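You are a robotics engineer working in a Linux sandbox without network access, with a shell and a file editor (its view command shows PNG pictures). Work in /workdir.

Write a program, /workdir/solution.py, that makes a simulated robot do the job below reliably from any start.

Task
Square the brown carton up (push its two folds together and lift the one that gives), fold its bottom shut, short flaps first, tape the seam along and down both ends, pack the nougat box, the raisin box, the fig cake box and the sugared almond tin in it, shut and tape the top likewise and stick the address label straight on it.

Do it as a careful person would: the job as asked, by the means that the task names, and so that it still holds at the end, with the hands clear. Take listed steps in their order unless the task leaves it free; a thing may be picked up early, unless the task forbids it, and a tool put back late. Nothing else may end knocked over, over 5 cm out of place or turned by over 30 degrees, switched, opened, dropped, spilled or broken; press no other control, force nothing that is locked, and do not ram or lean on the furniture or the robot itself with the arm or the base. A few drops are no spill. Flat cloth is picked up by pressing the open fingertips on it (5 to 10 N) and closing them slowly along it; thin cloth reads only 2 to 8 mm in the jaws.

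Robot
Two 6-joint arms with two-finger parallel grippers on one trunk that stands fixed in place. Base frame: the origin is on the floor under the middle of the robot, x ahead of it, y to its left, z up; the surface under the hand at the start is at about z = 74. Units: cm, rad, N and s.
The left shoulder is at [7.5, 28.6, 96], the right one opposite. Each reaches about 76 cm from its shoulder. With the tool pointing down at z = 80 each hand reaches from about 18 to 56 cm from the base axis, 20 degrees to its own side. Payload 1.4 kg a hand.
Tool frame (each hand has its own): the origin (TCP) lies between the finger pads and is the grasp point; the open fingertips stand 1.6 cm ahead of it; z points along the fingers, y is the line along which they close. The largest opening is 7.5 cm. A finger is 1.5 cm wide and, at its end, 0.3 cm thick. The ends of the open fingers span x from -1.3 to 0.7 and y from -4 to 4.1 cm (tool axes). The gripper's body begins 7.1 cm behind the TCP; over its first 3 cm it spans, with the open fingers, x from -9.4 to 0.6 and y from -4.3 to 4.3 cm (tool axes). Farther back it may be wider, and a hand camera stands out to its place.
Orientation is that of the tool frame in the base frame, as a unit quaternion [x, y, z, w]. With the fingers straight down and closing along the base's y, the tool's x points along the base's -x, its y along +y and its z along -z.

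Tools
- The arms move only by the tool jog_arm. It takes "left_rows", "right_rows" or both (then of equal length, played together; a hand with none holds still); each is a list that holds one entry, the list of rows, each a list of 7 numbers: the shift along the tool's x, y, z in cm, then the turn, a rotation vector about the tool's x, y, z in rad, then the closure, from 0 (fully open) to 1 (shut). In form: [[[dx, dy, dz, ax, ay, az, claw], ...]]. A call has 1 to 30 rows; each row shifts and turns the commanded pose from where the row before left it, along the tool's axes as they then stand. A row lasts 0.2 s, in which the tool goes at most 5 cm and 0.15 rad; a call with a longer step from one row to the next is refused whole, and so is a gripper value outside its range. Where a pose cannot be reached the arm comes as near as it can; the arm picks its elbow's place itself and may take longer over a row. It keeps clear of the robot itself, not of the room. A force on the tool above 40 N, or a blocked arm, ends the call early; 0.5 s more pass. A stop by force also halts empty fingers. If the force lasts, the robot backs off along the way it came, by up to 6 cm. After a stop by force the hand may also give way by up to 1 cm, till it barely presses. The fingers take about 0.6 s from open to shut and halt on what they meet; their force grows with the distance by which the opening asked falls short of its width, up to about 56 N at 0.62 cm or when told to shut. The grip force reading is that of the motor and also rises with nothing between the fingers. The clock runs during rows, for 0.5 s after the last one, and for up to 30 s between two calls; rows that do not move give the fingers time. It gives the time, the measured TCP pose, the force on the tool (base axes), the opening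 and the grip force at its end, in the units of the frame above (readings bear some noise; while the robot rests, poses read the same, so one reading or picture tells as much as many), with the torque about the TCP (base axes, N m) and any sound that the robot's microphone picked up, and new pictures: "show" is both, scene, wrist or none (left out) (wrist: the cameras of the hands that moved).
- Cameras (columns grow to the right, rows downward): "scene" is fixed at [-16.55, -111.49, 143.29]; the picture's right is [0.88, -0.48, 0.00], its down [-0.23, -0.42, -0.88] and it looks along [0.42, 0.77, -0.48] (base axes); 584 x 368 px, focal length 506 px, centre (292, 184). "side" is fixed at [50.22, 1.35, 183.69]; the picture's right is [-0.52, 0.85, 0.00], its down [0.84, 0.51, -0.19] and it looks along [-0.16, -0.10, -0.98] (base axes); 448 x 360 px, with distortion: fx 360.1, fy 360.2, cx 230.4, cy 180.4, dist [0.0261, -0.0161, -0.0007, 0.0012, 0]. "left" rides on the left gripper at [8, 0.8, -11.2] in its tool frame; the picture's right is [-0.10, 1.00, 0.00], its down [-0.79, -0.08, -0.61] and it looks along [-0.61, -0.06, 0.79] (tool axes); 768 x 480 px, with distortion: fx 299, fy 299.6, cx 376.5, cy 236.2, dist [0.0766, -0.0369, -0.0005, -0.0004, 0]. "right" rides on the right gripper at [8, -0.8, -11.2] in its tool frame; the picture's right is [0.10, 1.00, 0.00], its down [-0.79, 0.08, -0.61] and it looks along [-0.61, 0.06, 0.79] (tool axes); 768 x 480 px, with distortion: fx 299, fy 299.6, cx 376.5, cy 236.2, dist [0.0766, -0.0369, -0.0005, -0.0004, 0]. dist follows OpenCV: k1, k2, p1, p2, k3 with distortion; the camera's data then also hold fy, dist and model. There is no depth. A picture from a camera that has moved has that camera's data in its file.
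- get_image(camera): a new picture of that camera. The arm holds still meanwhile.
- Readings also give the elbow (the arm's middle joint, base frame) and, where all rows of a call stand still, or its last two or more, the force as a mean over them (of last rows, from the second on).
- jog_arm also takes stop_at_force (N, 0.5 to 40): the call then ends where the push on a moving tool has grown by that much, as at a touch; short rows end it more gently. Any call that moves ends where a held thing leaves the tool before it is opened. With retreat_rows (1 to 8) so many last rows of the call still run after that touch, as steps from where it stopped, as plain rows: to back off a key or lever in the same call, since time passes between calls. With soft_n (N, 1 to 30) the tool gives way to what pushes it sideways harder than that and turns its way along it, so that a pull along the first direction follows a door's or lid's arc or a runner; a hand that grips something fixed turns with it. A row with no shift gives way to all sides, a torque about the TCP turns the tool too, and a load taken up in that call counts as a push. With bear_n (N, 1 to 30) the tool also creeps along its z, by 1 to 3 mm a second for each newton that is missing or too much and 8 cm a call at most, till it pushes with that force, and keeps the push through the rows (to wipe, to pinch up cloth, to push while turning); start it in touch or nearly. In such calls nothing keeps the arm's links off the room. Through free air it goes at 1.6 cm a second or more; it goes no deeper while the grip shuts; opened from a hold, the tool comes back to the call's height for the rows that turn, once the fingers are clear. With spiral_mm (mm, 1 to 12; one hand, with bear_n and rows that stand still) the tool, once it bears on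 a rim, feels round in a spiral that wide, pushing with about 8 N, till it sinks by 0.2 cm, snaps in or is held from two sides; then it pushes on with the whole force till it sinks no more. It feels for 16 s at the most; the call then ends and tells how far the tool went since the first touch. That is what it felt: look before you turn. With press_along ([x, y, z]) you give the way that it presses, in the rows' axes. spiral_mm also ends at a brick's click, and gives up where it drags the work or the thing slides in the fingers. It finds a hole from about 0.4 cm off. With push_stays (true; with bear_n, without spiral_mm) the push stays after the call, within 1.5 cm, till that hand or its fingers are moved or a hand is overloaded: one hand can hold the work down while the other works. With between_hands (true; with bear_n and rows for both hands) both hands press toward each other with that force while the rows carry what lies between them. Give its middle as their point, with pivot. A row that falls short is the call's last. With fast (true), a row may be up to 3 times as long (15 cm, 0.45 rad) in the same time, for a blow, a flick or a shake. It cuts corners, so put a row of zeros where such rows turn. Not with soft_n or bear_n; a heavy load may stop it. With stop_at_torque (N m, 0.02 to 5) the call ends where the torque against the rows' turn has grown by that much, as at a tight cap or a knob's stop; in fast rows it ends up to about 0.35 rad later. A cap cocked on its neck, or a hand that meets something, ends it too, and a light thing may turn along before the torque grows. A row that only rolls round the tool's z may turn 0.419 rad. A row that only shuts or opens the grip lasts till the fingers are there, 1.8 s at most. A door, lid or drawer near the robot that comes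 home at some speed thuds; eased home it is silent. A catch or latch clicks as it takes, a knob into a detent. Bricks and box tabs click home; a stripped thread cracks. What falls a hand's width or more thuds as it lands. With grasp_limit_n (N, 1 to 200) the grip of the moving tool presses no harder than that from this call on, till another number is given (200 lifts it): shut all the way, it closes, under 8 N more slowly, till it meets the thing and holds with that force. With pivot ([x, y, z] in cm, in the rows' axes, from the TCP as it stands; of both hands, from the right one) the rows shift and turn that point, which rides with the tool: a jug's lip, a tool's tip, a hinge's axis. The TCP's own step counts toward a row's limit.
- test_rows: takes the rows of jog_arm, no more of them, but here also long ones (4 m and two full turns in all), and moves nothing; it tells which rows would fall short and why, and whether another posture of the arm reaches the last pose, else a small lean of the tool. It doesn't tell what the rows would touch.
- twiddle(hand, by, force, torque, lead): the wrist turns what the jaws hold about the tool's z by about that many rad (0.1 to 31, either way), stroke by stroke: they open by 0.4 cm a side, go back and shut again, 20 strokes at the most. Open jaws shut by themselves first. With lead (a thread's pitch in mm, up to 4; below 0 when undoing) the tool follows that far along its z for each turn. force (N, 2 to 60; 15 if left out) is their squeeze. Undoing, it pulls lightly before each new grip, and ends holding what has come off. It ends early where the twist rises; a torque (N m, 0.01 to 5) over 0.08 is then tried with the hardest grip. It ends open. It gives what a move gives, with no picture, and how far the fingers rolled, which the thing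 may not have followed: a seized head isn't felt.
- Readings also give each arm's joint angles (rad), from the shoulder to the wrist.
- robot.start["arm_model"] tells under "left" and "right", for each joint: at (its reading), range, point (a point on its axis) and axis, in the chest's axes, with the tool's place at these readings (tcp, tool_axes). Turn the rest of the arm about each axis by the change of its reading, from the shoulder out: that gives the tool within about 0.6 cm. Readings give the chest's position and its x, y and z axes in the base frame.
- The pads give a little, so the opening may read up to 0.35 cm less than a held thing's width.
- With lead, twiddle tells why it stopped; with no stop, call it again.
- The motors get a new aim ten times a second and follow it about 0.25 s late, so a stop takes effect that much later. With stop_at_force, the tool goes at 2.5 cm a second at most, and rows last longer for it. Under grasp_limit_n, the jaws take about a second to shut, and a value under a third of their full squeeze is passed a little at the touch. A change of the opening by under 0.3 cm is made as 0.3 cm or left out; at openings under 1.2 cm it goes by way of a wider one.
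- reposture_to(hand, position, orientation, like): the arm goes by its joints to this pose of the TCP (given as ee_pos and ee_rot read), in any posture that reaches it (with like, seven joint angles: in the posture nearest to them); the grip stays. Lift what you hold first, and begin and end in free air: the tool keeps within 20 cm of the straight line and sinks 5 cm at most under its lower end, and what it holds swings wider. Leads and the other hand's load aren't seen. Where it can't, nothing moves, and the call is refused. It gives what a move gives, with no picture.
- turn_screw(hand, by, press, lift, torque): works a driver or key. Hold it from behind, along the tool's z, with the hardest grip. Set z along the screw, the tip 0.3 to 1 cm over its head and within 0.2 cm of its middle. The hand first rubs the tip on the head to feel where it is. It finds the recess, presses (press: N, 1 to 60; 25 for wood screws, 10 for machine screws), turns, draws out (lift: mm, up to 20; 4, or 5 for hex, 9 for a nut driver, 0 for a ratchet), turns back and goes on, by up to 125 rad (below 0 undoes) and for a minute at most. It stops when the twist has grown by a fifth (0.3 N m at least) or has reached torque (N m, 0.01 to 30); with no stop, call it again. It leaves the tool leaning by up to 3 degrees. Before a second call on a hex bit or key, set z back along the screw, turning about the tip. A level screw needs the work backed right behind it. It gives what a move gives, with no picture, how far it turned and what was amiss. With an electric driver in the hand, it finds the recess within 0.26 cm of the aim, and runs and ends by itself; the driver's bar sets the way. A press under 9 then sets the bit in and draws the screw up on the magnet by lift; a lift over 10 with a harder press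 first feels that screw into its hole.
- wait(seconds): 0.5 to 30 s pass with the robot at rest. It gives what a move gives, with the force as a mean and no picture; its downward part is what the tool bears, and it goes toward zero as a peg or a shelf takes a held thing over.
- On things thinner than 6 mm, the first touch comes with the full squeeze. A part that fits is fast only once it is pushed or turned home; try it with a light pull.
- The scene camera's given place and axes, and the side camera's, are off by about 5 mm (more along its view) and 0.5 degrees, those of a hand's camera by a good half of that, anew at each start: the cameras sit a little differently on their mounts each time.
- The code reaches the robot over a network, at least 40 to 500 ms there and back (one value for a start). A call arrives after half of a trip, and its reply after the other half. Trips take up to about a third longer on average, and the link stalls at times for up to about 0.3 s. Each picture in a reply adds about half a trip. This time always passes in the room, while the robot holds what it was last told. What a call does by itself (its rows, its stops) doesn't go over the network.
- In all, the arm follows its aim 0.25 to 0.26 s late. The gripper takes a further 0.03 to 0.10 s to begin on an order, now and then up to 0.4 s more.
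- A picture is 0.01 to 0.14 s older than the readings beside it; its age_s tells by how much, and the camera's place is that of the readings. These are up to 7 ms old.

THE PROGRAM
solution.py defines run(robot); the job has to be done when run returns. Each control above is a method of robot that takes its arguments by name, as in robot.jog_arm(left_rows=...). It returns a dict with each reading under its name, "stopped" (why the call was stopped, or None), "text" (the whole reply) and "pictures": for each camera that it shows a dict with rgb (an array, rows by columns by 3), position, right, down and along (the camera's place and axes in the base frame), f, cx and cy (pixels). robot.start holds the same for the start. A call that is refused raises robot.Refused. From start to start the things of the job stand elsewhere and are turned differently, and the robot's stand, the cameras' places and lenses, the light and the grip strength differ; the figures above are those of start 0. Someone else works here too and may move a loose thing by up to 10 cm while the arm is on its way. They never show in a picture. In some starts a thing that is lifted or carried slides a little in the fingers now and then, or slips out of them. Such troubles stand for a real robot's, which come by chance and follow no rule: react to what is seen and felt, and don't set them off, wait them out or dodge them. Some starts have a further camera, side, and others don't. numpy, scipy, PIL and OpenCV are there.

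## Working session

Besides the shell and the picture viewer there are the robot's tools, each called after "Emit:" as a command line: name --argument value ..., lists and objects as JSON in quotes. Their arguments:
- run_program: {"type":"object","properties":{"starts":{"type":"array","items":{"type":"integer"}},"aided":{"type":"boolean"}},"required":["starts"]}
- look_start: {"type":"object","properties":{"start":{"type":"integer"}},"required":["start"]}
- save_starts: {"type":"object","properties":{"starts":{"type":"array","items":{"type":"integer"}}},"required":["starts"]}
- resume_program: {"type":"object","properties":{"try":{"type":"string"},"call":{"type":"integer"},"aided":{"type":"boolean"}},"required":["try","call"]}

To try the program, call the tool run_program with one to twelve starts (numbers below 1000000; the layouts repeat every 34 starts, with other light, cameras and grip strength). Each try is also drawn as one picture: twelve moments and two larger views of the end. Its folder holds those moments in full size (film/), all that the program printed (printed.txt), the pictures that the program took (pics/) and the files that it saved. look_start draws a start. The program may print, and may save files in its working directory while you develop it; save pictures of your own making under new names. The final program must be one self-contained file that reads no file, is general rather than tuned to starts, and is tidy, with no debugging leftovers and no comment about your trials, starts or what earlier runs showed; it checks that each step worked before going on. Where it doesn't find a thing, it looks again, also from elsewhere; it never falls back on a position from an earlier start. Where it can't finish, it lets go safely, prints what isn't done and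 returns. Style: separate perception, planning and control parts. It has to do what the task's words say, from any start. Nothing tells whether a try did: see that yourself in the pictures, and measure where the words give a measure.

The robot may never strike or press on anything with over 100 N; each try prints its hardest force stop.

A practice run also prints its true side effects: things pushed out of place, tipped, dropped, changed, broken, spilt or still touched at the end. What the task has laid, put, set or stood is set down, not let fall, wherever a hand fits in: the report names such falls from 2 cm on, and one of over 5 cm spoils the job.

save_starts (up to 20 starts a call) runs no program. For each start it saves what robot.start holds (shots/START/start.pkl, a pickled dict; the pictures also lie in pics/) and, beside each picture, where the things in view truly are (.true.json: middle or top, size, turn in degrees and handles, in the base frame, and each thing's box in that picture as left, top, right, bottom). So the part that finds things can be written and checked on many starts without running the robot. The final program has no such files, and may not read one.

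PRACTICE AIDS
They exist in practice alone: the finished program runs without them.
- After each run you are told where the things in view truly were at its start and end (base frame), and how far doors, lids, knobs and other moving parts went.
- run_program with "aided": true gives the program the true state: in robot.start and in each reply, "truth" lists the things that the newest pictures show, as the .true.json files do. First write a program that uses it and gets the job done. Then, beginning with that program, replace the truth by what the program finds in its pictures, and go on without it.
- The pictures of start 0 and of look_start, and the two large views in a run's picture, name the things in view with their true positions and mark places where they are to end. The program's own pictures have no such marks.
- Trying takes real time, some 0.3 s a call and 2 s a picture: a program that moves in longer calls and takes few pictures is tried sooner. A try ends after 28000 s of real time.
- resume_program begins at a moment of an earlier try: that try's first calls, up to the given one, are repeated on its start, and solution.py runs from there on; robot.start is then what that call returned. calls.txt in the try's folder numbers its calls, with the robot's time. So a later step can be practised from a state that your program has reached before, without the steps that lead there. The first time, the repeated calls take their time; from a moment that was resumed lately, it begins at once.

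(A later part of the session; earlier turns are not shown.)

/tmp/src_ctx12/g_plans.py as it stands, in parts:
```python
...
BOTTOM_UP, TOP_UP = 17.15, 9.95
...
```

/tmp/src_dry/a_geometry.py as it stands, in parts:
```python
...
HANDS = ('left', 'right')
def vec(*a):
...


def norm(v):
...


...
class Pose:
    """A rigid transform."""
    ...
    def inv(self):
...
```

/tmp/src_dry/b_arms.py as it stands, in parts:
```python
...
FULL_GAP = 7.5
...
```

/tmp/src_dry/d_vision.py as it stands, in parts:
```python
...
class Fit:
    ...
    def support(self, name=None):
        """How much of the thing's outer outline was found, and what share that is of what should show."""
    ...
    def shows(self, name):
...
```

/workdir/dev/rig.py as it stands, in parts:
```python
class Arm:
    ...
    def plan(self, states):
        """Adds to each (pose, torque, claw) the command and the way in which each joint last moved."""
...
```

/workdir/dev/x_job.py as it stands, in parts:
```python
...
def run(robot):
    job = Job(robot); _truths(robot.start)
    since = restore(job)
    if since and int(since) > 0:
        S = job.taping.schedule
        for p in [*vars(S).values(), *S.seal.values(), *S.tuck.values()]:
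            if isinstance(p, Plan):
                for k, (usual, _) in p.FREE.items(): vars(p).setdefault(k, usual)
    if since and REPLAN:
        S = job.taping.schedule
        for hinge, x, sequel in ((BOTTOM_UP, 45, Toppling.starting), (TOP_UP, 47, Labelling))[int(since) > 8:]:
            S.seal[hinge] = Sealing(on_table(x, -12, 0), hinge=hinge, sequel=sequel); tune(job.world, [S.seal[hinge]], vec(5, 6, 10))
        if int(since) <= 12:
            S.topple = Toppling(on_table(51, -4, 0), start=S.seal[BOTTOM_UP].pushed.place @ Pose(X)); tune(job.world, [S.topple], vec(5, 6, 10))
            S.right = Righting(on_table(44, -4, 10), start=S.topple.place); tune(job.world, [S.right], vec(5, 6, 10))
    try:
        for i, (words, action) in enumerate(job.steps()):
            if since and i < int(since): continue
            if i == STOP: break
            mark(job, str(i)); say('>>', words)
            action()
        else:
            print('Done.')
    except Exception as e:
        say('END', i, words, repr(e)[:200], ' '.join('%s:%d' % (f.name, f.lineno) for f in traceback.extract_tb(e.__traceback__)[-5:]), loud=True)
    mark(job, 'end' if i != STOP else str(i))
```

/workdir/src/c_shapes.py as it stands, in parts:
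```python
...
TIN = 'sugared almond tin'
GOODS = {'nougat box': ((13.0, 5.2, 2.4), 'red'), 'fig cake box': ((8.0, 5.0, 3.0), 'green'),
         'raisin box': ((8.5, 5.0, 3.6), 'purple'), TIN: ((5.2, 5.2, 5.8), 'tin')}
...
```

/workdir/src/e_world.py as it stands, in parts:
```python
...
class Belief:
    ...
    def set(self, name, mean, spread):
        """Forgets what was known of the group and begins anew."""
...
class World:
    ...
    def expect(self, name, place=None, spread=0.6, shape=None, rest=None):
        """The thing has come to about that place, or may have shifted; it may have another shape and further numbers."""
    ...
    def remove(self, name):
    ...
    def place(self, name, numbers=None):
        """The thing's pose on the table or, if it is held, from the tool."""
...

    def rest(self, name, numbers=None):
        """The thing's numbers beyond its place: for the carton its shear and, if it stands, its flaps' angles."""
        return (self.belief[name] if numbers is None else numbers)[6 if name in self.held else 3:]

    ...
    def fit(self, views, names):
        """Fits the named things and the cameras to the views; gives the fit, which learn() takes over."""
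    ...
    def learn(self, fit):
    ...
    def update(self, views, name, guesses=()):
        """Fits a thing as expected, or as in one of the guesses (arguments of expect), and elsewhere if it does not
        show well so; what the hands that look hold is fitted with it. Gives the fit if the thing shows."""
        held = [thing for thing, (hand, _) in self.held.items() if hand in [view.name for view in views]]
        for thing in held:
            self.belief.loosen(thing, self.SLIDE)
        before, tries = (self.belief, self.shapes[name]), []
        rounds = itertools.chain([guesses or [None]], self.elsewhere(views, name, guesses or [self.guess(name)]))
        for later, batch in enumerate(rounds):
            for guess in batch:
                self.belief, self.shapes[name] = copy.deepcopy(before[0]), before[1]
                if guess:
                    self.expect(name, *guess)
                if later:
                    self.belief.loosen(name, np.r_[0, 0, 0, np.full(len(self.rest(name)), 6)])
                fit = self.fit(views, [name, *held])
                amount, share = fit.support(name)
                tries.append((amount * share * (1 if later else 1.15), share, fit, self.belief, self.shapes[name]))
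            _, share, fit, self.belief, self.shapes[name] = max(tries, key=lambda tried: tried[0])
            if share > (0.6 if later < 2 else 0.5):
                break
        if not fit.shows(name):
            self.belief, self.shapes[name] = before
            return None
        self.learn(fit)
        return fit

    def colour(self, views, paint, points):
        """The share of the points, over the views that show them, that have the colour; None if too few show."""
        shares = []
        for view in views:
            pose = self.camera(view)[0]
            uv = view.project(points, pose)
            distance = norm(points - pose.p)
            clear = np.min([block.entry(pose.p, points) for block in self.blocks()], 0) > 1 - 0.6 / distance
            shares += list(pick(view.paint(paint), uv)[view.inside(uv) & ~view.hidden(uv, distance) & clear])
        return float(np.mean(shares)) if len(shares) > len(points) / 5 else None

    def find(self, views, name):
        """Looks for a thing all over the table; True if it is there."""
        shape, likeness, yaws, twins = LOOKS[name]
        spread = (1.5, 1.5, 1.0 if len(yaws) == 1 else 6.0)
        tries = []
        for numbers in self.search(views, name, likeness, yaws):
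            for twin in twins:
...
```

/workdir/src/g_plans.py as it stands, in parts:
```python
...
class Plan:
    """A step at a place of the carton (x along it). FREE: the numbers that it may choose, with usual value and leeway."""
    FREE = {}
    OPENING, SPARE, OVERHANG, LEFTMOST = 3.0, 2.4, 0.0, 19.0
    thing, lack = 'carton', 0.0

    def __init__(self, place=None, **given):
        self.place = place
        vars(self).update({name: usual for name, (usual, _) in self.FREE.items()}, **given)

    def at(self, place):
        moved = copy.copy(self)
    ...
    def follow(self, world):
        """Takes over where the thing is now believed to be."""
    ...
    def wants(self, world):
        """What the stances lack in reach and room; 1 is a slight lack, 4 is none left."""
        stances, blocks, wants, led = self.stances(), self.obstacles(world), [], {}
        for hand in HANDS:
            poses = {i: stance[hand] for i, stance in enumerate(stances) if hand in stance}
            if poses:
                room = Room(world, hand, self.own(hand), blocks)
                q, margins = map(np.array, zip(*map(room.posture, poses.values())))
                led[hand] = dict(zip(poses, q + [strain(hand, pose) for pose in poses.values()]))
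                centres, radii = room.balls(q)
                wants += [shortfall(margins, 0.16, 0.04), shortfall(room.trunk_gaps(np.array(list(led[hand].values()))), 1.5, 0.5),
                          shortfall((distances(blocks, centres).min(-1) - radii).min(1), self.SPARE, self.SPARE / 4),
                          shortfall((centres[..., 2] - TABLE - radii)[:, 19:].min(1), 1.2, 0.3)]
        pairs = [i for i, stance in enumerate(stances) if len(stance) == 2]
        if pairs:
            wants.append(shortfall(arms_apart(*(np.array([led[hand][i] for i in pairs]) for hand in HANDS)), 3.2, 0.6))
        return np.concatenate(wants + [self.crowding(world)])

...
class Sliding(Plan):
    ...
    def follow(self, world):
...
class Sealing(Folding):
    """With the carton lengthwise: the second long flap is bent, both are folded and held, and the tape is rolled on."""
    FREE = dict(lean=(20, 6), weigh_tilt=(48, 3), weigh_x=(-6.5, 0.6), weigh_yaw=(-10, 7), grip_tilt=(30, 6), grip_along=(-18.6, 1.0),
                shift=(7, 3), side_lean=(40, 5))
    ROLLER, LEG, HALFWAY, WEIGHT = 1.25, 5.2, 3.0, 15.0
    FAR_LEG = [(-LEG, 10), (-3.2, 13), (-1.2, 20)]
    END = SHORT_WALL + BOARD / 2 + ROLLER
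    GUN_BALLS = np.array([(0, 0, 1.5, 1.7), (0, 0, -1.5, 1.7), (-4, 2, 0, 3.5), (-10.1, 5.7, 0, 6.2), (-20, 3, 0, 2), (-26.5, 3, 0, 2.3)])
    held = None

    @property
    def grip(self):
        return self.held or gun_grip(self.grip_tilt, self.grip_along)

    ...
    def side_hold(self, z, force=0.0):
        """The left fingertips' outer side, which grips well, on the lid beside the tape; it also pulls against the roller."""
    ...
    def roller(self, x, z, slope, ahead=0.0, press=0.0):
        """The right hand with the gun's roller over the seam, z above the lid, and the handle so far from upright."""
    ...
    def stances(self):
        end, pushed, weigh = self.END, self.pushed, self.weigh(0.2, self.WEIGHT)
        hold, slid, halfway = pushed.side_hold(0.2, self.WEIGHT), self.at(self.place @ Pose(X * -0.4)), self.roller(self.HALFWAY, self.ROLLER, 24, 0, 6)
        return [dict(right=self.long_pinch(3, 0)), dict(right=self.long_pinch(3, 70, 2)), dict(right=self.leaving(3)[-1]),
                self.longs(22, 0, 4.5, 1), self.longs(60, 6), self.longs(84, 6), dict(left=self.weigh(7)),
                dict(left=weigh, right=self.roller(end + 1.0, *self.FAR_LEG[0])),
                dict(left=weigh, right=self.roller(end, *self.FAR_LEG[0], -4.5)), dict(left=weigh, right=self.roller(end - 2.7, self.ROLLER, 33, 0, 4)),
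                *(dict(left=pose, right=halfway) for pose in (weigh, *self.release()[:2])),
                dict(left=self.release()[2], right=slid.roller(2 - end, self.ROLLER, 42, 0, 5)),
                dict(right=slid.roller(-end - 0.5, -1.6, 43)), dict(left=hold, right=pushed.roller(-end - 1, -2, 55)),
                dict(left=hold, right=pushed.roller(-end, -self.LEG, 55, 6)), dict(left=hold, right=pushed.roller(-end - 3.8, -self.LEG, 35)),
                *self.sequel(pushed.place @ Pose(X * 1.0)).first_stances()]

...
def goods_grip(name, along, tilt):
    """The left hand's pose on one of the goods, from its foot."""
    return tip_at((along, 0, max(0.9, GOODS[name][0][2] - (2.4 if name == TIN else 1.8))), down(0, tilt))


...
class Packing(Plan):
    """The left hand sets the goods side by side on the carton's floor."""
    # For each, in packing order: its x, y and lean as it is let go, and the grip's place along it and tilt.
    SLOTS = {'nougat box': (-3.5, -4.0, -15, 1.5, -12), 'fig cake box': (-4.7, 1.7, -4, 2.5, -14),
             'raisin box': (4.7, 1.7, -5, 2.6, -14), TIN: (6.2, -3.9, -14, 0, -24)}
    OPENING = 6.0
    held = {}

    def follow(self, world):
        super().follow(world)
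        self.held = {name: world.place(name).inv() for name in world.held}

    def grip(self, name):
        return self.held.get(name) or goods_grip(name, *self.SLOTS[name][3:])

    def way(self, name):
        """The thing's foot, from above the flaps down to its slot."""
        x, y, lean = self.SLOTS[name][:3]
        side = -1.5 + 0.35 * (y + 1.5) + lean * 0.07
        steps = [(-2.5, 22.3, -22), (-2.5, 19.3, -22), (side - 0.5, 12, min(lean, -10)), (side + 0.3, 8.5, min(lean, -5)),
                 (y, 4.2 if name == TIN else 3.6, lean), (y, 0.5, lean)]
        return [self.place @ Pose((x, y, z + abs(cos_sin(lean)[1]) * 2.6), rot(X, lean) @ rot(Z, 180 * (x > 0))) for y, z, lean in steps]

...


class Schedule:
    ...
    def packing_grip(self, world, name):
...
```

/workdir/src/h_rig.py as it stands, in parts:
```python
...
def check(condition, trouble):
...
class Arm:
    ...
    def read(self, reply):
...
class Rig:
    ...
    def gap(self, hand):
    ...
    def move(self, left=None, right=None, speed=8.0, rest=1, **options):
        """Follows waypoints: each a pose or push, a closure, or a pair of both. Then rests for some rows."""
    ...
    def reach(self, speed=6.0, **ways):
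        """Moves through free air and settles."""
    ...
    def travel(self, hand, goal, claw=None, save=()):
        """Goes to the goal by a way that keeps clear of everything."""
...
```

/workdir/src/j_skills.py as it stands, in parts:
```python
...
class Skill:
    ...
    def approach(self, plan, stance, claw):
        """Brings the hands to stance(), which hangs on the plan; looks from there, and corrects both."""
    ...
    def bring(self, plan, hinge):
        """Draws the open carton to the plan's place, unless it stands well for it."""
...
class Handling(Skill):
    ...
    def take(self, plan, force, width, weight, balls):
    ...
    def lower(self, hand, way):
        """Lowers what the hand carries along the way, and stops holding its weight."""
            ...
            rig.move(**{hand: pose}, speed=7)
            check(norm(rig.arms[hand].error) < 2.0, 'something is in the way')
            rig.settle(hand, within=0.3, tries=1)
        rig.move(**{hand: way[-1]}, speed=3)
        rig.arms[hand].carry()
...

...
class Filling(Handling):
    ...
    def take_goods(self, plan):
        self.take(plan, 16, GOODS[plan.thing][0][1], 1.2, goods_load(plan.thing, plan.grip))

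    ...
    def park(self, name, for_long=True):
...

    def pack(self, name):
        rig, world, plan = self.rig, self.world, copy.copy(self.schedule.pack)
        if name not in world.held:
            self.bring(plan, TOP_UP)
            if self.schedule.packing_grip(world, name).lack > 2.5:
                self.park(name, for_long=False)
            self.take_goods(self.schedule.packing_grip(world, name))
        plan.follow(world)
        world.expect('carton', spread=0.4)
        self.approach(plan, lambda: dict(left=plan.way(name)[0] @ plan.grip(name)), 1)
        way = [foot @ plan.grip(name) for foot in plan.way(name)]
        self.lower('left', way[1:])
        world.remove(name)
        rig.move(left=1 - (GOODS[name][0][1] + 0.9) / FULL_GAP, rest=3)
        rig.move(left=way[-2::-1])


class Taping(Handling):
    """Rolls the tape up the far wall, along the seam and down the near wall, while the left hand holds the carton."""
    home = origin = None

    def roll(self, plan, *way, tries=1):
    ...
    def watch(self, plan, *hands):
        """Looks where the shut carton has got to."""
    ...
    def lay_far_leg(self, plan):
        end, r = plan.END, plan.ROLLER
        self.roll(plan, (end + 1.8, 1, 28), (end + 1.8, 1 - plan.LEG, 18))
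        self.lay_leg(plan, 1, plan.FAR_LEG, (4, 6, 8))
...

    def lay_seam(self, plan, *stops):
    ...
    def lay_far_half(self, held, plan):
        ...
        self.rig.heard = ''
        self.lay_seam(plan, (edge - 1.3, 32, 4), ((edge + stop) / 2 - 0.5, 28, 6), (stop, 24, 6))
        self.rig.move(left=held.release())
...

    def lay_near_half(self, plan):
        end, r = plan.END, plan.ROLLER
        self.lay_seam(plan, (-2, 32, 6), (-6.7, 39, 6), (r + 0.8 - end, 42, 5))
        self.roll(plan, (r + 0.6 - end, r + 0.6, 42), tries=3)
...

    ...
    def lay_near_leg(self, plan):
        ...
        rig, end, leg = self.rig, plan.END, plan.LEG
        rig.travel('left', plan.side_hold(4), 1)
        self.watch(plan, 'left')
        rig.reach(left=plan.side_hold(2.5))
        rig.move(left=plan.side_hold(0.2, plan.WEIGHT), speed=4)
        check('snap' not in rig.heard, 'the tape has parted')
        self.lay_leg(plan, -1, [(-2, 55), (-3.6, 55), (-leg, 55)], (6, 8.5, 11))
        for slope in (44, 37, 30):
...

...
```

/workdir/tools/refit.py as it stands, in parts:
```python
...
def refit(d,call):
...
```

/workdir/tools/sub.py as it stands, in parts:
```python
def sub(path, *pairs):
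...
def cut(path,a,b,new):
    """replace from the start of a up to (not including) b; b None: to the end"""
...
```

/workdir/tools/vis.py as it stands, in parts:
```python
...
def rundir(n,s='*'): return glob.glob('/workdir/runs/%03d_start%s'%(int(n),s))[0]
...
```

```bash
cd /workdir && sed -n '/^class Fit/,$p' src/d_vision.py | head -130
```

```text
class Fit:
    """The unknowns of a scene that best explain the edges in some views, with their covariance and the evidence."""

    def __init__(self, views, scene, mean, cov, starts=48):
        """scene(unknowns) gives the blocks and the pose of each view's camera; mean and cov are what is known before."""
        root, random = np.linalg.cholesky(cov), np.random.default_rng(0)
        state, steps, n = np.zeros(len(mean)), 0.02 * np.sqrt(np.diag(cov)), len(mean)
        for widest, count in ((2.6, starts), (0.8, starts // 4), (0.1, 1)):
            scenes = [scene(mean + root @ state + change) for change in np.r_[[np.zeros(n)], np.diag(steps)]]
            self.edges = [Edges(view, [(blocks, poses[i]) for blocks, poses in scenes], root / steps[:, None], widest)
                          for i, view in enumerate(views)]
            guesses = random.normal(size=(count, n)) * widest / 2.6 * np.linspace(0, 1.4, count)[:, None]
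            for blur in widest * vec(0.2, 0.14, 0.09, 0.06, 0.035, 0.02, 0.01, 0, 0):
                information, pull, scores = self.terms(guesses, blur)
                guesses = np.linalg.solve(information, (pull - state)[..., None])[..., 0]
            information, _, scores = self.terms(guesses, 0)
            scores -= 0.5 * norm(guesses + state) ** 2
            best = scores.argmax()
            state = state + guesses[best]
        self.mean, self.score, self.surprise = mean + root @ state, scores[best], abs(state).max()
        self.cov = root @ np.linalg.inv(np.eye(n) + (information[best] - np.eye(n)) / 4) @ root.T
        self.found = [e.matches(guesses[best][None], 1.5 * e.noise)[1][0] for e in self.edges]

    def terms(self, guesses, blur):
        """The normal equations and the score of each guess, with the edges matched within a window that wide."""
        count, n = guesses.shape
        information, pull, scores = np.tile(np.eye(n), (count, 1, 1)), np.zeros((count, n)), np.zeros(count)
        for e in self.edges:
            window = np.hypot(e.noise, blur * norm(e.slope))
            offsets, fit = e.matches(guesses, window)
            weight = fit * e.weight / window ** 2
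            information += (e.slope.T * weight[:, None]) @ e.slope
            pull += (weight * offsets) @ e.slope
            scores += fit @ e.weight
        return information, pull, scores

    def support(self, name=None):
        """How much of the thing's outer outline was found, and what share that is of what should show."""
        weights = [e.weight * e.outer * (name is None or self.owners[e.owner] == name) for e in self.edges]
        found = sum(w @ f for w, f in zip(weights, self.found))
        return found, found / max(sum(w.sum() for w in weights), 1e-6)

    def shows(self, name):
        amount, share = self.support(name)
        return amount > 5 and share > 0.42


def search(views, poses, blocks, places, yaws, count=4):
    """Unlike poses (x, y, yaw) at which the tops of the blocks, given about the origin, best suit the colours seen."""
    probes = []
    for block in (block for block in blocks if block.paint):
        lid = Block(block.pose @ Pose(Z * block.half[2]), (*2 * block.half[:2], 0.02), block.paint, block.form)
        rim = np.array([np.mean(piece, 0) for piece, _ in Outline.pieces(lid, lid.pose @ (500 * Z))])
        rim = rim[::math.ceil(len(rim) / (16 + len(rim) / 4))]
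        outward = unit((rim / lid.half) ** (9 if block.form is BOX else 1) * (1, 1, 0))
        probes.append((block.paint, lid.pose @ np.stack([rim - outward * min(1.5, lid.half[:2].min()), rim + outward * 1.8], 1)))
    places = np.c_[places, np.zeros(len(places))]
    middle = probes[0][1].mean((0, 1))
    if norm(middle[:2]) < 3:
        ring = [places + middle + d for d in (0, 1.5 * X, -1.5 * X, 1.5 * Y, -1.5 * Y)]
        seen = [pick(view.paint(probes[0][0]), uv) * view.inside(uv)
                for view, pose in zip(views, poses) for uv in (view.project(points, pose) for points in ring)]
        places = places[np.argsort(-np.sum(seen, 0))[:int(150 + 3 * np.prod(blocks[0].half[:2]))]]
    total, shown = np.zeros((2, len(yaws), len(places)))
    for i, yaw in enumerate(yaws):
        for paint, pairs in probes:
            points = places[:, None, None] + pairs @ rot(Z, yaw).T
            for view, pose in zip(views, poses):
                uv = view.project(points, pose)
                visible = (view.inside(uv) & ~view.hidden(uv, norm(points - pose.p))).all(-1)
                total[i] += (pick(view.paint(paint), uv) @ (1, -1) * visible).sum(1)
                shown[i] += visible.sum(1)
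    scores, found = total / (shown + sum(len(pairs) for _, pairs in probes)), []
    while len(found) < count and scores.max() > (0.5 * found[0][0] if found else 0.05):
        i, j = np.unravel_index(scores.argmax(), scores.shape)
        found.append((scores[i, j], vec(*places[j, :2], yaws[i])))
        scores[np.ix_(abs(wrap(np.array(yaws) - yaws[i])) < 21, norm(places - places[j]) < 4)] = 0
    return [numbers for _, numbers in found]
```

```bash
cd /workdir && python3 - <<'E'
exec(open('tools/sub.py').read())
sub('src/e_world.py',
("""        self.learn(fit)
        return fit

    def colour""","""        self.learn(fit)
        for thing in held:
            if not fit.shows(thing):
                self.refit_held(views, thing, fit.support(thing)[0])
        return fit

    def refit_held(self, views, name, amount):
        \"\"\"Tries whether more of a held thing shows if it has swung far round in the jaws.\"\"\"
        before, tries = self.belief, []
        for swing in (-0.9, -0.6, -0.3, 0.3, 0.6, 0.9):
            self.belief = copy.deepcopy(before)
            self.belief.set(name, np.r_[X * 1.2 * math.sin(-swing), Y * swing], 1.5 * self.SLIDE)
            tries.append((self.fit(views, [name]), self.belief))
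        fit, self.belief = max(tries, key=lambda tried: np.prod(tried[0].support(name)))
        if fit.shows(name) and fit.support(name)[0] > 1.3 * amount:
            self.learn(fit)
        else:
            self.belief = before

    def colour"""))
sub('src/g_plans.py',
("""{'nougat box': (-3.5, -4.0, -15, 1.5, -12), 'fig cake box': (-4.7, 1.7, -4, 2.5, -14),
             'raisin box': (4.7, 1.7, -5, 2.6, -14),""","""{'nougat box': (-3.5, -4.0, -15, 0.8, -13), 'fig cake box': (-4.7, 1.7, -4, 0.6, -18),
             'raisin box': (4.7, 1.7, -5, 0.6, -17),"""),
("(2.4 if name == TIN else 1.8)","(2.4 if name == TIN else 2.1)"),
("weigh_yaw=(-10, 7)","weigh_yaw=(-14, 6)"),
("ROLLER, LEG, HALFWAY, WEIGHT = 1.25, 5.2, 3.0, 15.0","ROLLER, LEG, HALFWAY, WEIGHT, APART = 1.25, 5.6, 3.0, 15.0, 4.6"),
("FAR_LEG = [(-LEG, 10),","FAR_LEG = [(-5.2, 10),"),
("self.roller(self.HALFWAY, self.ROLLER, 24, 0, 6)","self.roller(self.HALFWAY, self.ROLLER, 17, 0, 6)"),
("OPENING, SPARE, OVERHANG, LEFTMOST = 3.0, 2.4, 0.0, 19.0","OPENING, SPARE, APART, OVERHANG, LEFTMOST = 3.0, 2.4, 3.2, 0.0, 19.0"),
("for hand in HANDS)), 3.2, 0.6))","for hand in HANDS)), self.APART, 0.6))"))
sub('src/j_skills.py',
("self.take(plan, 16, GOODS","self.take(plan, 22, GOODS"),
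("(edge - 1.3, 32, 4), ((edge + stop) / 2 - 0.5, 28, 6), (stop, 24, 6))","(edge - 1.3, 30, 4), ((edge + stop) / 2 - 0.5, 23, 6), (stop, 17, 6))"),
("self.lay_seam(plan, (-2, 32, 6),","self.lay_seam(plan, (-2, 28, 6),"),
("(end + 1.8, 1 - plan.LEG, 18)","(end + 1.8, -4.2, 18)"),
("""        rig.travel('left', plan.side_hold(4), 1)
        self.watch(plan, 'left')
        rig.reach(left=plan.side_hold(2.5))
        rig.move(left=plan.side_hold(0.2, plan.WEIGHT), speed=4)
""","""        rig.travel('left', plan.side_hold(4), 1)
        rig.reach(left=plan.side_hold(2))
        rig.move(left=plan.side_hold(0.2, plan.WEIGHT), speed=4)
        self.watch(plan, 'left')
        plan.place = plan.place @ Pose(Y * -0.3)
"""),
("[(-2, 55), (-3.6, 55), (-leg, 55)]","[(-2, 55), (-3.8, 55), (-leg, 55)]"))
E
cat tools/refit.py; python3 tools/refit.py 110 561
```

```text
# refit.py run call [call..]: repeats the update of that call with the present code; draws into view/a.png
exec(open('/workdir/tools/vis.py').read())
def refit(d,call):
    st,name,guesses,vs=_unflat(pickle.load(open(d+'/fit%03d.pkl'%call,'rb')))
    W=st; views=[]
    for n,tool,arms,cast,c in vs:
        path=d+'/c%03d_%s'%(c,n); p=json.load(open(path+'.json')); p['rgb']=cv2.imread(path+'.png')[:,:,::-1].copy()
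        v=View(n,p); v.rgb=p['rgb']; v.tool,v.arms,v.cast=tool,arms,cast; views.append(v)
    return W,name,guesses,views
if __name__=='__main__':
    d=rundir(*sys.argv[1].split('_')); ims=[]
    for call in map(int,sys.argv[2:]):
        W,name,guesses,views=refit(d,call); t=time.time(); b=W.belief[name].copy(); f=W.update(views,name,guesses)
        print(call,name,b,'->',(W.belief[name],np.round(f.support(name),2)) if f else None,'%.1fs'%(time.time()-t))
        if f: ims+=[cv2.resize(draw(v,e,fd),(768,480)) for v,e,fd in zip(views,f.edges,f.found)]
    if ims: sheet(ims,2)
561 carton [42.11 -2.42 56.32  0.25  0.    2.2   1.97 -0.4 ] -> (array([42.11, -2.45, 56.15, -0.15, -0.65,  2.18,  2.84, -1.17]), array([91.67,  0.83])) 0.6s
```

```bash
cd /workdir && cat > /tmp/t.py <<'E'
__name__='x'
exec(open('/workdir/tools/refit.py').read())
for call in (561,579):
    W,name,guesses,views=refit(rundir(110),call); f=W.update(views,name,guesses); n='fig cake box'
    print(f.support(n),W.belief[n]*(1,1,1,57,57,57), W.place(n)@vec(0,0,1.5))
    before=W.belief
    for swing in (-0.9,-0.6,-0.3,0.3,0.6,0.9):
        W.belief=copy.deepcopy(before); W.belief.set(n,np.r_[X*1.2*math.sin(-swing),Y*swing],1.5*W.SLIDE); print('  start',W.place(n)@vec(0,0,1.5),end=' '); g=W.fit(views,[n]); print(swing,np.round(g.support(n),2),g.numbers[n]*(1,1,1,57,57,57),W.place(n,g.numbers[n])@vec(0,0,1.5))
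E
python3 /tmp/t.py
```

```text
(np.float64(8.869866445016111), np.float64(0.3254930034987795)) [ -0.12   0.04   1.02  -0.16 -40.14  -0.06] [0.35 0.05 3.94]
  start [0.84 0.   2.95] -0.9 [26.18  0.83] [  0.4    0.03   0.81  -0.24 -46.53  -0.05] [0.55 0.04 3.76]
  start [1.45 0.   2.85] -0.6 [26.42  0.88] [ -0.13   0.04   1.01  -0.16 -40.17  -0.09] [0.34 0.04 3.92]
  start [1.94 0.   2.49] -0.3 [21.06  0.83] [ -1.13   0.05   1.19   0.06 -24.91  -0.31] [0.09 0.03 3.87]
  start [2.36 0.   1.16] 0.3 [18.62  0.65] [-2.17 -0.01  2.12  0.09  6.75 -0.66] [ 0.29 -0.04  3.75]
  start [2.26 0.   0.31] 0.6 [7.24 0.23] [-0.59 -0.04 -0.12 -0.06 30.16 -0.07] [ 2.32 -0.04  0.4 ]
  start [ 1.96  0.   -0.57] 0.9 [9.33 0.31] [-1.46 -0.04  0.27 -0.11 49.32 -0.15] [ 1.46 -0.05 -0.2 ]
(np.float64(20.00121944541363), np.float64(0.7857456849529808)) [ -0.89   0.04   1.55   0.12 -10.47  -0.62] [0.97 0.02 3.84]
  start [0.84 0.   2.95] -0.9 [22.71  0.73] [  1.09  -0.01   0.48  -0.5  -42.7    0.13] [1.44 0.02 3.41]
  start [1.45 0.   2.85] -0.6 [22.04  0.82] [  0.41   0.03   0.75  -0.31 -34.32   0.05] [1.18 0.05 3.6 ]
  start [1.94 0.   2.49] -0.3 [21.47  0.84] [ -0.46   0.06   1.06  -0.21 -20.7   -0.06] [0.97 0.06 3.65]
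  start [2.36 0.   1.16] 0.3 [17.27  0.64] [-1.37 -0.01  1.83  0.16 10.03 -0.83] [ 1.18 -0.05  3.32]
  start [2.26 0.   0.31] 0.6 [17.44  0.6 ] [-1.71 -0.09  1.88  0.06 30.   -1.28] [ 1.19 -0.15  2.4 ]
  start [ 1.96  0.   -0.57] 0.9 [9.07 0.32] [-0.89 -0.06  0.23 -0.04 50.21 -0.35] [ 2.02 -0.08 -0.29]
```

```bash
cd /workdir && python3 - <<'E'
exec(open('tools/sub.py').read())
sub('src/e_world.py',
("np.r_[X * 1.2 * math.sin(-swing), Y * swing], 1.5 * self.SLIDE)","np.r_[Z * 0.5, Y * swing], 1.5 * self.SLIDE)"),
("""    def rest(self, name, numbers=None):""","""    def swing(self, name):
        \"\"\"How far a thing has turned in the jaws, if it is held.\"\"\"
        return math.degrees(norm(self.belief[name][3:])) if name in self.held else 0.0

    def rest(self, name, numbers=None):"""))
cut('src/j_skills.py',"    def pack(self, name):","class Taping",'''    def pack(self, name):
        rig, world, plan = self.rig, self.world, copy.copy(self.schedule.pack)
        if world.swing(name) > plan.SWING:
            self.park(name, for_long=False)
        if name not in world.held:
            self.bring(plan, TOP_UP)
            if self.schedule.packing_grip(world, name).lack > 2.5:
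                self.park(name, for_long=False)
            self.take_goods(self.schedule.packing_grip(world, name))
        plan.follow(world)
        world.expect('carton', spread=0.4)
        self.approach(plan, lambda: dict(left=plan.way(name)[0] @ plan.grip(name)), 1)
        check(world.swing(name) <= plan.SWING, f'the {name} has swung round in the jaws')
        way = [foot @ plan.grip(name) for foot in plan.way(name)]
        self.lower('left', way[1:])
        world.remove(name)
        rig.move(left=1 - (GOODS[name][0][1] + 0.9) / FULL_GAP, rest=3)
        rig.move(left=way[-2::-1])


''')
sub('src/g_plans.py',("    OPENING = 6.0\n    held = {}","    OPENING, SWING = 6.0, 14\n    held = {}"),
("self.held = {name: world.place(name).inv() for name in world.held}","self.held = {name: world.place(name).inv() for name in world.held if world.swing(name) <= self.SWING}"))
sub('src/j_skills.py',("""            check(norm(rig.arms[hand].error) < 2.0, 'something is in the way')
""","""            check(norm(rig.arms[hand].error) < 2.0, 'something is in the way')
            check(rig.gap(hand) > 1, 'the jaws are empty')
"""))
E
sed -i "s/(BOTTOM_UP, 45, Toppling.starting), (TOP_UP, 47, Labelling))\[int(since) > 8:\]/(BOTTOM_UP, 45, Toppling.starting), (TOP_UP, 47, Labelling))[(int(since) > 8) + (int(since) > 22):]/" dev/x_job.py
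python3 tools/plan1.py "[4,8,13]" Bbv; python3 tools/build.py dev/x_job.py 110:24 STOP=None PATIENCE=1; tools/bg.sh "range(0,34,3)"
```

```text
 4 |B 44 -12  -2 w0.2  lean=20 weigh_tilt=48 weigh_x=-6 weigh_yaw=-14 grip_tilt=29 grip_along=-18 shift=9 side_lean=40 |b 47 -12  -3 w1.6 14rJ2 lean=20 weigh_tilt=48 weigh_x=-6 weigh_yaw=-14 grip_tilt=32 grip_along=-19 shift=10 side_lean=41 9s
 8 |B 44 -12  -2 w0.2  lean=20 weigh_tilt=48 weigh_x=-6 weigh_yaw=-14 grip_tilt=29 grip_along=-18 shift=9 side_lean=40 |b 47 -12  -3 w1.7 14rJ2 lean=20 weigh_tilt=48 weigh_x=-6 weigh_yaw=-14 grip_tilt=31 grip_along=-19 shift=10 side_lean=40 9s
13 |B 44 -12  -2 w0.2  lean=20 weigh_tilt=48 weigh_x=-6 weigh_yaw=-14 grip_tilt=29 grip_along=-18 shift=9 side_lean=40 |b 47 -11  -2 w1.9 14rJ2 lean=20 weigh_tilt=48 weigh_x=-6 weigh_yaw=-14 grip_tilt=29 grip_along=-18 shift=9 side_lean=40 9s
resume 110_start38 788
2890 lines
```

Emit:
resume_program --try "runs/110_start38" --call 788 --aided true

```text
start 38: the program ran to its end; ended at 1504 s after 138 calls; force stops 0; side effects: none; picture: runs/111_start38/film.png
truly, at the start (base frame, cm): brown carton middle [43.4, -6.1, 74.2], turned -66.0 degrees; nougat box middle [40.1, 35.7, 75.2], turned -11.0 degrees; brown carton inside top [39.5, -7.8, 81.8], turned -66.0 degrees; raisin box middle [33.5, 25.7, 75.8], turned 76.0 degrees; fig cake box middle [38.0, 13.7, 75.5], turned -26.0 degrees; sugared almond tin middle [50.4, 13.6, 76.9], turned -109.0 degrees; address label middle [59.6, 22.3, 81.5], turned -100.0 degrees; brown carton left bottom flap middle [34.4, -6.2, 74.8], turned to 0.0 degrees (shut 90.0, open 0.0); brown carton front bottom flap middle [35.5, -9.6, 74.2], turned to 0.0 degrees (shut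 90.0, open 0.0); brown carton left wall middle [42.0, -2.9, 74.8], turned to 2.0 degrees (shut 90.0, open 0.0); brown carton left top flap middle [49.5, 0.4, 74.8], turned to 0.0 degrees (shut 90.0, open 0.0); brown carton back bottom flap middle [41.5, -23.3, 75.1], turned to 0.0 degrees (shut 90.0, open 0.0); brown carton front top flap middle [51.3, -2.7, 74.2], turned to 0.0 degrees (shut 90.0, open 0.0); brown carton back wall middle [49.4, -19.9, 75.1], turned to 178.0 degrees (shut 90.0, open 0.0); brown carton right bottom flap middle [43.2, -26.4, 74.4], turned to -0.0 degrees (shut 90.0, open 0.0); brown carton right wall middle [50.8, -23.1, 74.4], turned to 2.0 degrees (shut 90.0, open 0.0)
truly, at the end (base frame, cm): brown carton middle [55.8, -5.3, 79.0], turned -1.0 degrees; address label middle [55.8, -9.7, 84.0], turned -92.0 degrees; brown carton left top flap middle [48.3, -12.8, 83.4], turned to 89.9 degrees (shut 90.0, open 0.0); brown carton left wall middle [44.5, -12.7, 79.0], turned to 89.6 degrees (shut 90.0, open 0.0); brown carton back top flap middle [55.7, -16.8, 83.8], turned to 90.1 degrees (shut 90.0, open 0.0); brown carton back wall middle [55.6, -20.6, 79.0], turned to 90.4 degrees (shut 90.0, open 0.0); red tape gun middle [54.1, -51.8, 76.9], turned 24.0 degrees; brown carton front top flap middle [55.7, -9.1, 83.8], turned to 90.2 degrees (shut 90.0, open 0.0); label feeder middle [62.2, 21.8, 77.7], turned -100.0 degrees
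truly, parts that move: brown carton left bottom flap turns from 90 (shut) to 0 (open) degrees: 0 at the start, 0 to 90 on the way, 89.7 at the end; brown carton front bottom flap turns from 90 (shut) to 0 (open) degrees: 0 at the start, 0 to 90.3 on the way, 90 at the end; brown carton left wall turns from 90 (shut) to 0 (open) degrees: 2 at the start, 2 to 89.7 on the way, 89.6 at the end; brown carton left top flap turns from 90 (shut) to 0 (open) degrees: 0 at the start, -1 to 109.8 on the way, 89.9 at the end; brown carton back bottom flap turns from 90 (shut) to 0 (open) degrees: 0 at the start, 0 to 90.3 on the way, 89.9 at the end; brown carton front top flap turns from 90 (shut) to 0 (open) degrees: 0 at the start, -14.8 to 90.3 on the way, 90.2 at the end; brown carton back wall turns from 90 (shut) to 0 (open) degrees: 178 at the start, 90.3 to 178 on the way, 90.4 at the end; brown carton right bottom flap turns from 90 (shut) to 0 (open) degrees: -0 at the start, -0 to 90 on the way, 89.7 at the end
Done.
```

```bash
cd /workdir; cut -c1-230 runs/111_start38/trace.txt | head -70; cat /tmp/dry1.txt | cut -c1-260
```

```text
#788 == mark 24 sim 0 real 748
#788 >> tape the top
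#793 see gun rss [55.4 -50.6 22.6] -> [56.4 -50.5 22.6] 77 0.75 TRUE [53.8 -52.2 76.9] y23.0 t0 0s
#810 see carton lrss [45.9 -13.2 -3.9 -0.5 83.8 48.5 84.5 51.9] -> [46 -13.1 -3.1 -0.1 85.1 48.3 85.2 50.8] 121 0.84 TRUE [46.1 -12.7 79 ] yaw 177 sh 0 up[87 51 87 47] low[90 90 nan 90] gun [0.2 0.1 0.1 0.4 0.7 0.6] 37 0.59 0s
#822 heard rip
#824 heard rip, snap, rip
#825 heard rip
#830 see carton lrss [45.9 -13.1 -3.1 -0.1 90 88 90 88 ] -> [45.9 -13.1 -3.4 0.5 90 86.9 89.8 84.9] 103 0.81 TRUE [46.1 -12.6 79 ] yaw 177 sh 0 up[90 90 90 86] low[90 nan nan 90] gun [0.4 0.1 0.1 0.1 0 0.7] 36 0.61 0s
#834 heard rip
#835 heard rip
#836 heard rip
#841 see carton lrss [45.9 -13.1 -3.4 0.5 90 88 90 88 ] -> [46 -13.2 -3.5 0.1 90 88.8 90 87.7] 123 0.88 TRUE [46.1 -12.7 79 ] yaw 177 sh 0 up[90 90 90 90] low[nan nan nan nan] gun [0.4 0.1 0 -0.7 0.2 1 ] 42 0.64 0s
#842 heard rip
#843 heard rip, rip
#844 heard rip
#861 heard rip
#864 see carton lss [56.2 -13.8 -3.5 0.1 90 88 90 88 ] -> [56.3 -13.6 -3.1 0.1 90 88.4 90.1 86 ] 83 0.78 TRUE [56.3 -13 79 ] yaw 177 sh 0 up[90 90 90 90] low[90 nan nan nan] 0s
#869 heard rip
#870 heard snap, rip
#876 see carton lss [56.4 -13.9 -3.1 0.1 90 88.4 90.1 86 ] -> [56.2 -13.6 -3.2 -0.6 90 88.6 90.2 85.2] 101 0.81 TRUE [56.3 -13 79 ] yaw 178 sh 0 up[90 90 90 90] low[90 nan nan nan] 0s
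#876 == mark 25 sim 1410 real 968
#876 >> put the tape gun back
#877 heard snap
#883 == mark 26 sim 1426 real 985
#883 >> take the label
#888 see feeder lss [59.7 21.9 -10.7] -> [59.8 21.8 -11.1] 79 0.74 TRUE [59.6 22.3 81.5] y-100.0 t0 0s
#901 == mark 27 sim 1454 real 1010
#901 >> stick the label on
#907 see carton lrss [56.2 -13.6 -3.2 -0.6 90 88.6 90.2 85.2] -> [56.2 -13.6 -3.3 -0.7 89.9 88 90.2 86.5] 100 0.77 TRUE [56.3 -13 79 ] yaw 178 sh 0 up[90 90 90 90] low[90 nan nan nan] 0s
#925 see label lrss [56.3 -10.6 -3.3] -> [55.6 -10.1 -2.6] 49 0.96 TRUE [55.8 -9.7 84 ] y-92.0 t0 0s
#925 see carton lrss [56.2 -13.6 -3.3 -0.7 89.9 88 90.2 86.5] -> [55.8 -13.6 -2.5 -0.1 89.8 87.1 90.1 88.1] 118 0.77 TRUE [55.6 -12.9 79 ] yaw 179 sh 0 up[90 90 nan 90] low[nan nan nan nan] 0s
#925 == mark 28 sim 1500 real 1098
#925 >> clear the hands
#926 == mark end sim 1504 real 1100
0 sim 1116 calls 456 pics 199 cpu 41 sug(28,40) slidel1.0 bring fig(38,30) bring | take fig lack:4; take328 l trunk:-0.5; take329 l trunk:-0.5; take330 l trunk:-0.3; take334 l trunk:-0.3
3 sim 1158 calls 479 pics 212 cpu 51 fig(30,27) sug(42,45) nou(43,31) slidelr0.8 slidelr1.0 bring bring | 
6 sim 1126 calls 467 pics 204 cpu 48 fig(31,44) sug(41,45) slidelr1.0 bring fig(37,30) bring | take334 l thing:-0.7
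9 sim 1107 calls 456 pics 201 cpu 42 fig(36,44) sug(34,33) slidelr1.0 bring bring | 
12 sim 1164 calls 480 pics 207 cpu 48 fig(35,41) nou(38,32) sug(44,41) rai(36,21) slidelr1.0 bring bring | take334 l thing:0.1
15 sim 1156 calls 479 pics 207 cpu 47 fig(36,41) nou(41,17) sug(45,40) slidelr1.0 bring fig(46,18) bring | 
18 sim 1195 calls 502 pics 213 cpu 55 fig(41,36) rai(41,27) nou(51,24) sug(50,37) slidelr1.0 draw2/8!0 bring nou(49,21)!2 fig(40,37)!2 | 
21 sim 1131 calls 467 pics 204 cpu 38 nou(33,48) sug(45,50) slidelr1.0 bring nou(33,46) bring | 
24 sim 1170 calls 488 pics 210 cpu 51 fig(41,36) sug(50,33) slidelr1.0 draw8/32!0 bring nou(55,20) fig(40,32) draw8/32!0 | take334 l thing:-0.6
27 sim 1156 calls 490 pics 209 cpu 64 fig(36,31) nou(38,22) rai(49,28) sug(48,16) slidelr1.0 draw4/16!0 bring nou(38,17) bring draw4/16!0 | TROUBLE take the label: there is no way for the left hand (peel543 approach76)
30 sim 1170 calls 487 pics 210 cpu 48 fig(35,36) nou(38,27) rai(35,18) sug(44,36) slidelr1.0 draw2/8!0 bring bring | take334 l thing:0.1
33 sim 1127 calls 467 pics 204 cpu 43 sug(30,50) slidelr1.0 bring nou(48,41) fig(40,24) bring | crack147 r thing:-0.3; crack150 r thing:-0.3; crack151 r thing:0.1; take nou lack:3; take329 l thing:0.1; take330 l thing:0.1
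```

```bash
cd /workdir; python3 tools/tape.py 111 819 826 | cut -c1-150; python3 tools/tape.py 111 844 874 | cut -c1-150;  python3 - <<'E'
import cv2,numpy as np,glob
d='/workdir/runs/111_start38/'
print([f.split('/')[-1][:-4] for f in sorted(glob.glob(d+'c*.png'))][-18:])
g=lambda n:cv2.imread(d+n+'.png')
a=cv2.resize(g('c875_scene')[130:330,190:490],(640,426),interpolation=cv2.INTER_CUBIC)
b=cv2.resize(g('c924_scene')[130:330,190:490],(640,426),interpolation=cv2.INTER_CUBIC)
c=cv2.resize(g('c922_left'),(640,400)); e=cv2.resize(g('c923_right'),(640,400))
cv2.imwrite('/workdir/view/a.png',np.vstack([np.hstack([a,b]),np.hstack([c,e])]))
E
```

```text
819 y_far_leg c[46.1 -12.6] y-3 tip0.0 roller[14.6 -1.2 1 ] fl[90 86.] gun[-0.2 1  0.1] s29 F[-2 1 -3] l9.8 
820 y_far_leg c[46.1 -12.6] y-3 tip0.0 roller[14.6 -1 -4.2] fl[90 86.] gun[-0.2 1.1 0.1] s19 F[-3 0 -4] l9.8 
821 lay_leg c[46.1 -12.6] y-3 tip0.0 roller[13.7 -0.5 -4.8] fl[90 86.] gun[-0.4 0.8 0.2] s10 F[-5 1 -4] l9.8 
822 lay_leg c[46.1 -12.6] y-3 tip0.0 roller[12.5 -0.3 -5.6] fl[90 86.] gun[0 0.5 0 ] s10 F[6 -1 -4] l9.8 rip
823 lay_leg c[46.1 -12.6] y-3 tip0.0 roller[12.5 -0.4 -5.4] fl[90 86.] gun[0 0.5 0 ] s10 F[6 0 -5] l9.8 
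824 lay_leg c[46.1 -12.6] y-3 tip0.0 roller[12.4 -0.7 -3 ] fl[90 86.] gun[0 0.5 0 ] s13 F[7 -1 -5] l9.8 rip, snap, rip
825 lay_leg c[46.1 -12.6] y-3 tip0.0 roller[12.5 -0.5 -1.1] fl[90 86.] gun[-0  0.4 -0 ] s20 F[7 -1 -4] l9.8 rip
826 y_far_leg c[46.1 -12.6] y-3 tip0.0 roller[12.8 -0.6 0.6] fl[90 86.] gun[-0.2 0.4 -0 ] s28 F[3 0 -4] l9.8 
844 lay_seam c[46 -12.7] y-3 tip-0.1 roller[-10.4 -0.4  1.6] fl[90 90.] gun[-0  0.2 -0 ] s44 F[2 -1 1] l14.5 rip
845 near_half c[46 -12.7] y-3 tip-0.1 roller[-11  -0.3  1.9] fl[90 90.] gun[-0.1 0.1 -0.3] s43 F[0 0 -5] l14.5 
846 near_half c[46 -12.7] y-3 tip-0.1 roller[-13.4 -0.4  1 ] fl[90 90.] gun[-0.1 0.1 -0.2] s43 F[2 -1 -3] l14.5 
847 near_half c[46 -12.7] y-3 tip-0.1 roller[-13.8 -0.4 -1.6] fl[90 90.] gun[-0  0.1 -0.3] s42 F[0 0 -4] l14.5 
848 near_half c[46 -12.7] y-3 tip-0.1 roller[-13.6 -0.5 -2.2] fl[90 90.] gun[-0.1 0.1 -0.3] s41 F[-1 -1 -4] l14.5 
849 near_half c[46 -12.7] y-3 tip-0.1 roller[-13.5 -0.5 -2.2] fl[90 90.] gun[-0.1 0.2 -0.3] s41 F[-2 1 -4] l14.5 
850 near_half c[46 -12.7] y-3 tip-0.1 roller[-12.8 -0.5 -1.4] fl[90 90.] gun[-0.1 0.2 -0.3] s42 F[-1 1 -5] l14.5 
851 push_on c[47.2 -12.7] y-3 tip-0.2 roller[-12.6 -0.6 -0.7] fl[90 90.] gun[-0.2 0.2 -0.4] s44 F[-1 0 -3] l14.5 
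852 push_on c[48.6 -12.7] y-2 tip-0.0 roller[-12.6 -0.5 -1 ] fl[90 90.] gun[-0.2 0.2 -0.3] s47 F[-3 0 -3] l14.5 
853 push_on c[50.6 -12.8] y-2 tip-0.2 roller[-12.7 -0.5 -1.3] fl[90 90.] gun[-0.1 0.3 -0.4] s50 F[-2 0 -3] l14.5 
854 push_on c[52.3 -12.8] y-2 tip-0.0 roller[-12.7 -0.5 -1.9] fl[90 90.] gun[-0.1 0.3 -0.4] s52 F[-3 1 -3] l14.5 
855 push_on c[53.8 -12.8] y-2 tip-0.0 roller[-12.7 -0.6 -2.4] fl[90 90.] gun[-0.1 0.3 -0.4] s53 F[-2 0 -4] l14.5 
856 push_on c[56.2 -13 ] y-3 tip0.1 roller[-12.7 -0.7 -2.1] fl[90 90.] gun[-0.1 0.3 -0.3] s55 F[-4 0 -3] l14.5 
857 _near_leg c[56.3 -13 ] y-3 tip-0.2 roller[-12.7 -0.8 -2.1] fl[90 90.] gun[-0.1 0.4 -0.4] s56 F[-4 0 -3] l14.2 
858 _near_leg c[56.3 -13 ] y-3 tip0.0 roller[-12.8 -0.8 -2.1] fl[90 90.] gun[-0.1 0.3 -0.3] s55 F[-4 0 -3] l12.1 
859 _near_leg c[56.3 -13 ] y-3 tip0.0 roller[-12.8 -0.8 -2.1] fl[90 90.] gun[-0.1 0.3 -0.3] s55 F[-4 0 -3] l12.1 
860 _near_leg c[56.3 -13 ] y-3 tip-0.0 roller[-12.8 -0.8 -2.1] fl[90 90.] gun[-0.1 0.3 -0.3] s55 F[-4 -1 -4] l12.1 
861 _near_leg c[56.3 -13 ] y-3 tip0.1 roller[-12.7 -0.7 -2 ] fl[90 90.] gun[-0.1 0.3 -0.3] s56 F[-5 0 -2] l9.5 rip
865 lay_leg c[56.3 -13 ] y-3 tip-0.1 roller[-13.9 -0.4 -1.8] fl[90 90.] gun[0  0.4 -0.3] s55 F[0 0 -5] l9.6 
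866 lay_leg c[56.3 -13 ] y-3 tip-0.1 roller[-13.8 -0.7 -1.8] fl[90 90.] gun[0  0.4 -0.3] s55 F[0 0 -5] l9.6 
867 lay_leg c[56.3 -13 ] y-3 tip-0.1 roller[-12.5 -1.1 -2.1] fl[90 90.] gun[-0.2 0.5 -0.3] s55 F[-7 1 -4] l9.6 
868 lay_leg c[56.3 -13 ] y-3 tip-0.1 roller[-12.5 -1.1 -2.1] fl[90 90.] gun[-0.2 0.5 -0.3] s55 F[-8 1 -3] l9.6 
869 lay_leg c[56.3 -13 ] y-3 tip-0.1 roller[-12.5 -0.8 -3.7] fl[90 90.] gun[-0.2 0.5 -0.3] s55 F[-6 -1 -3] l9.6 rip
870 lay_leg c[56.3 -13 ] y-2 tip-0.1 roller[-12.5 -0.7 -5.4] fl[90 90.] gun[-0.2 0.4 -0.3] s55 F[-6 0 -2] l9.6 snap, rip
871 _near_leg c[56.3 -13 ] y-2 tip-0.1 roller[-16.5 -0.4 -5.4] fl[90 90.] gun[-0.1 0.3 -0.3] s35 F[0 0 -5] l9.6 
872 _near_leg c[56.3 -13 ] y-2 tip-0.1 roller[-16.4 -0.4  2.1] fl[90 90.] gun[-0.2 0.3 -0.3] s35 F[0 1 -6] l9.6 
873 _near_leg c[56.3 -13 ] y-2 tip-0.1 roller[-16.4 -0.4  2.1] fl[90 90.] gun[-0.1 0.3 -0.3] s35 F[0 0 -5] l20.8 
['c864_side', 'c874_left', 'c875_scene', 'c876_side', 'c886_left', 'c887_scene', 'c888_side', 'c899_left', 'c900_scene', 'c901_side', 'c904_left', 'c905_right', 'c906_scene', 'c907_side', 'c922_left', 'c923_right', 'c924_scene', 'c925_side']
```

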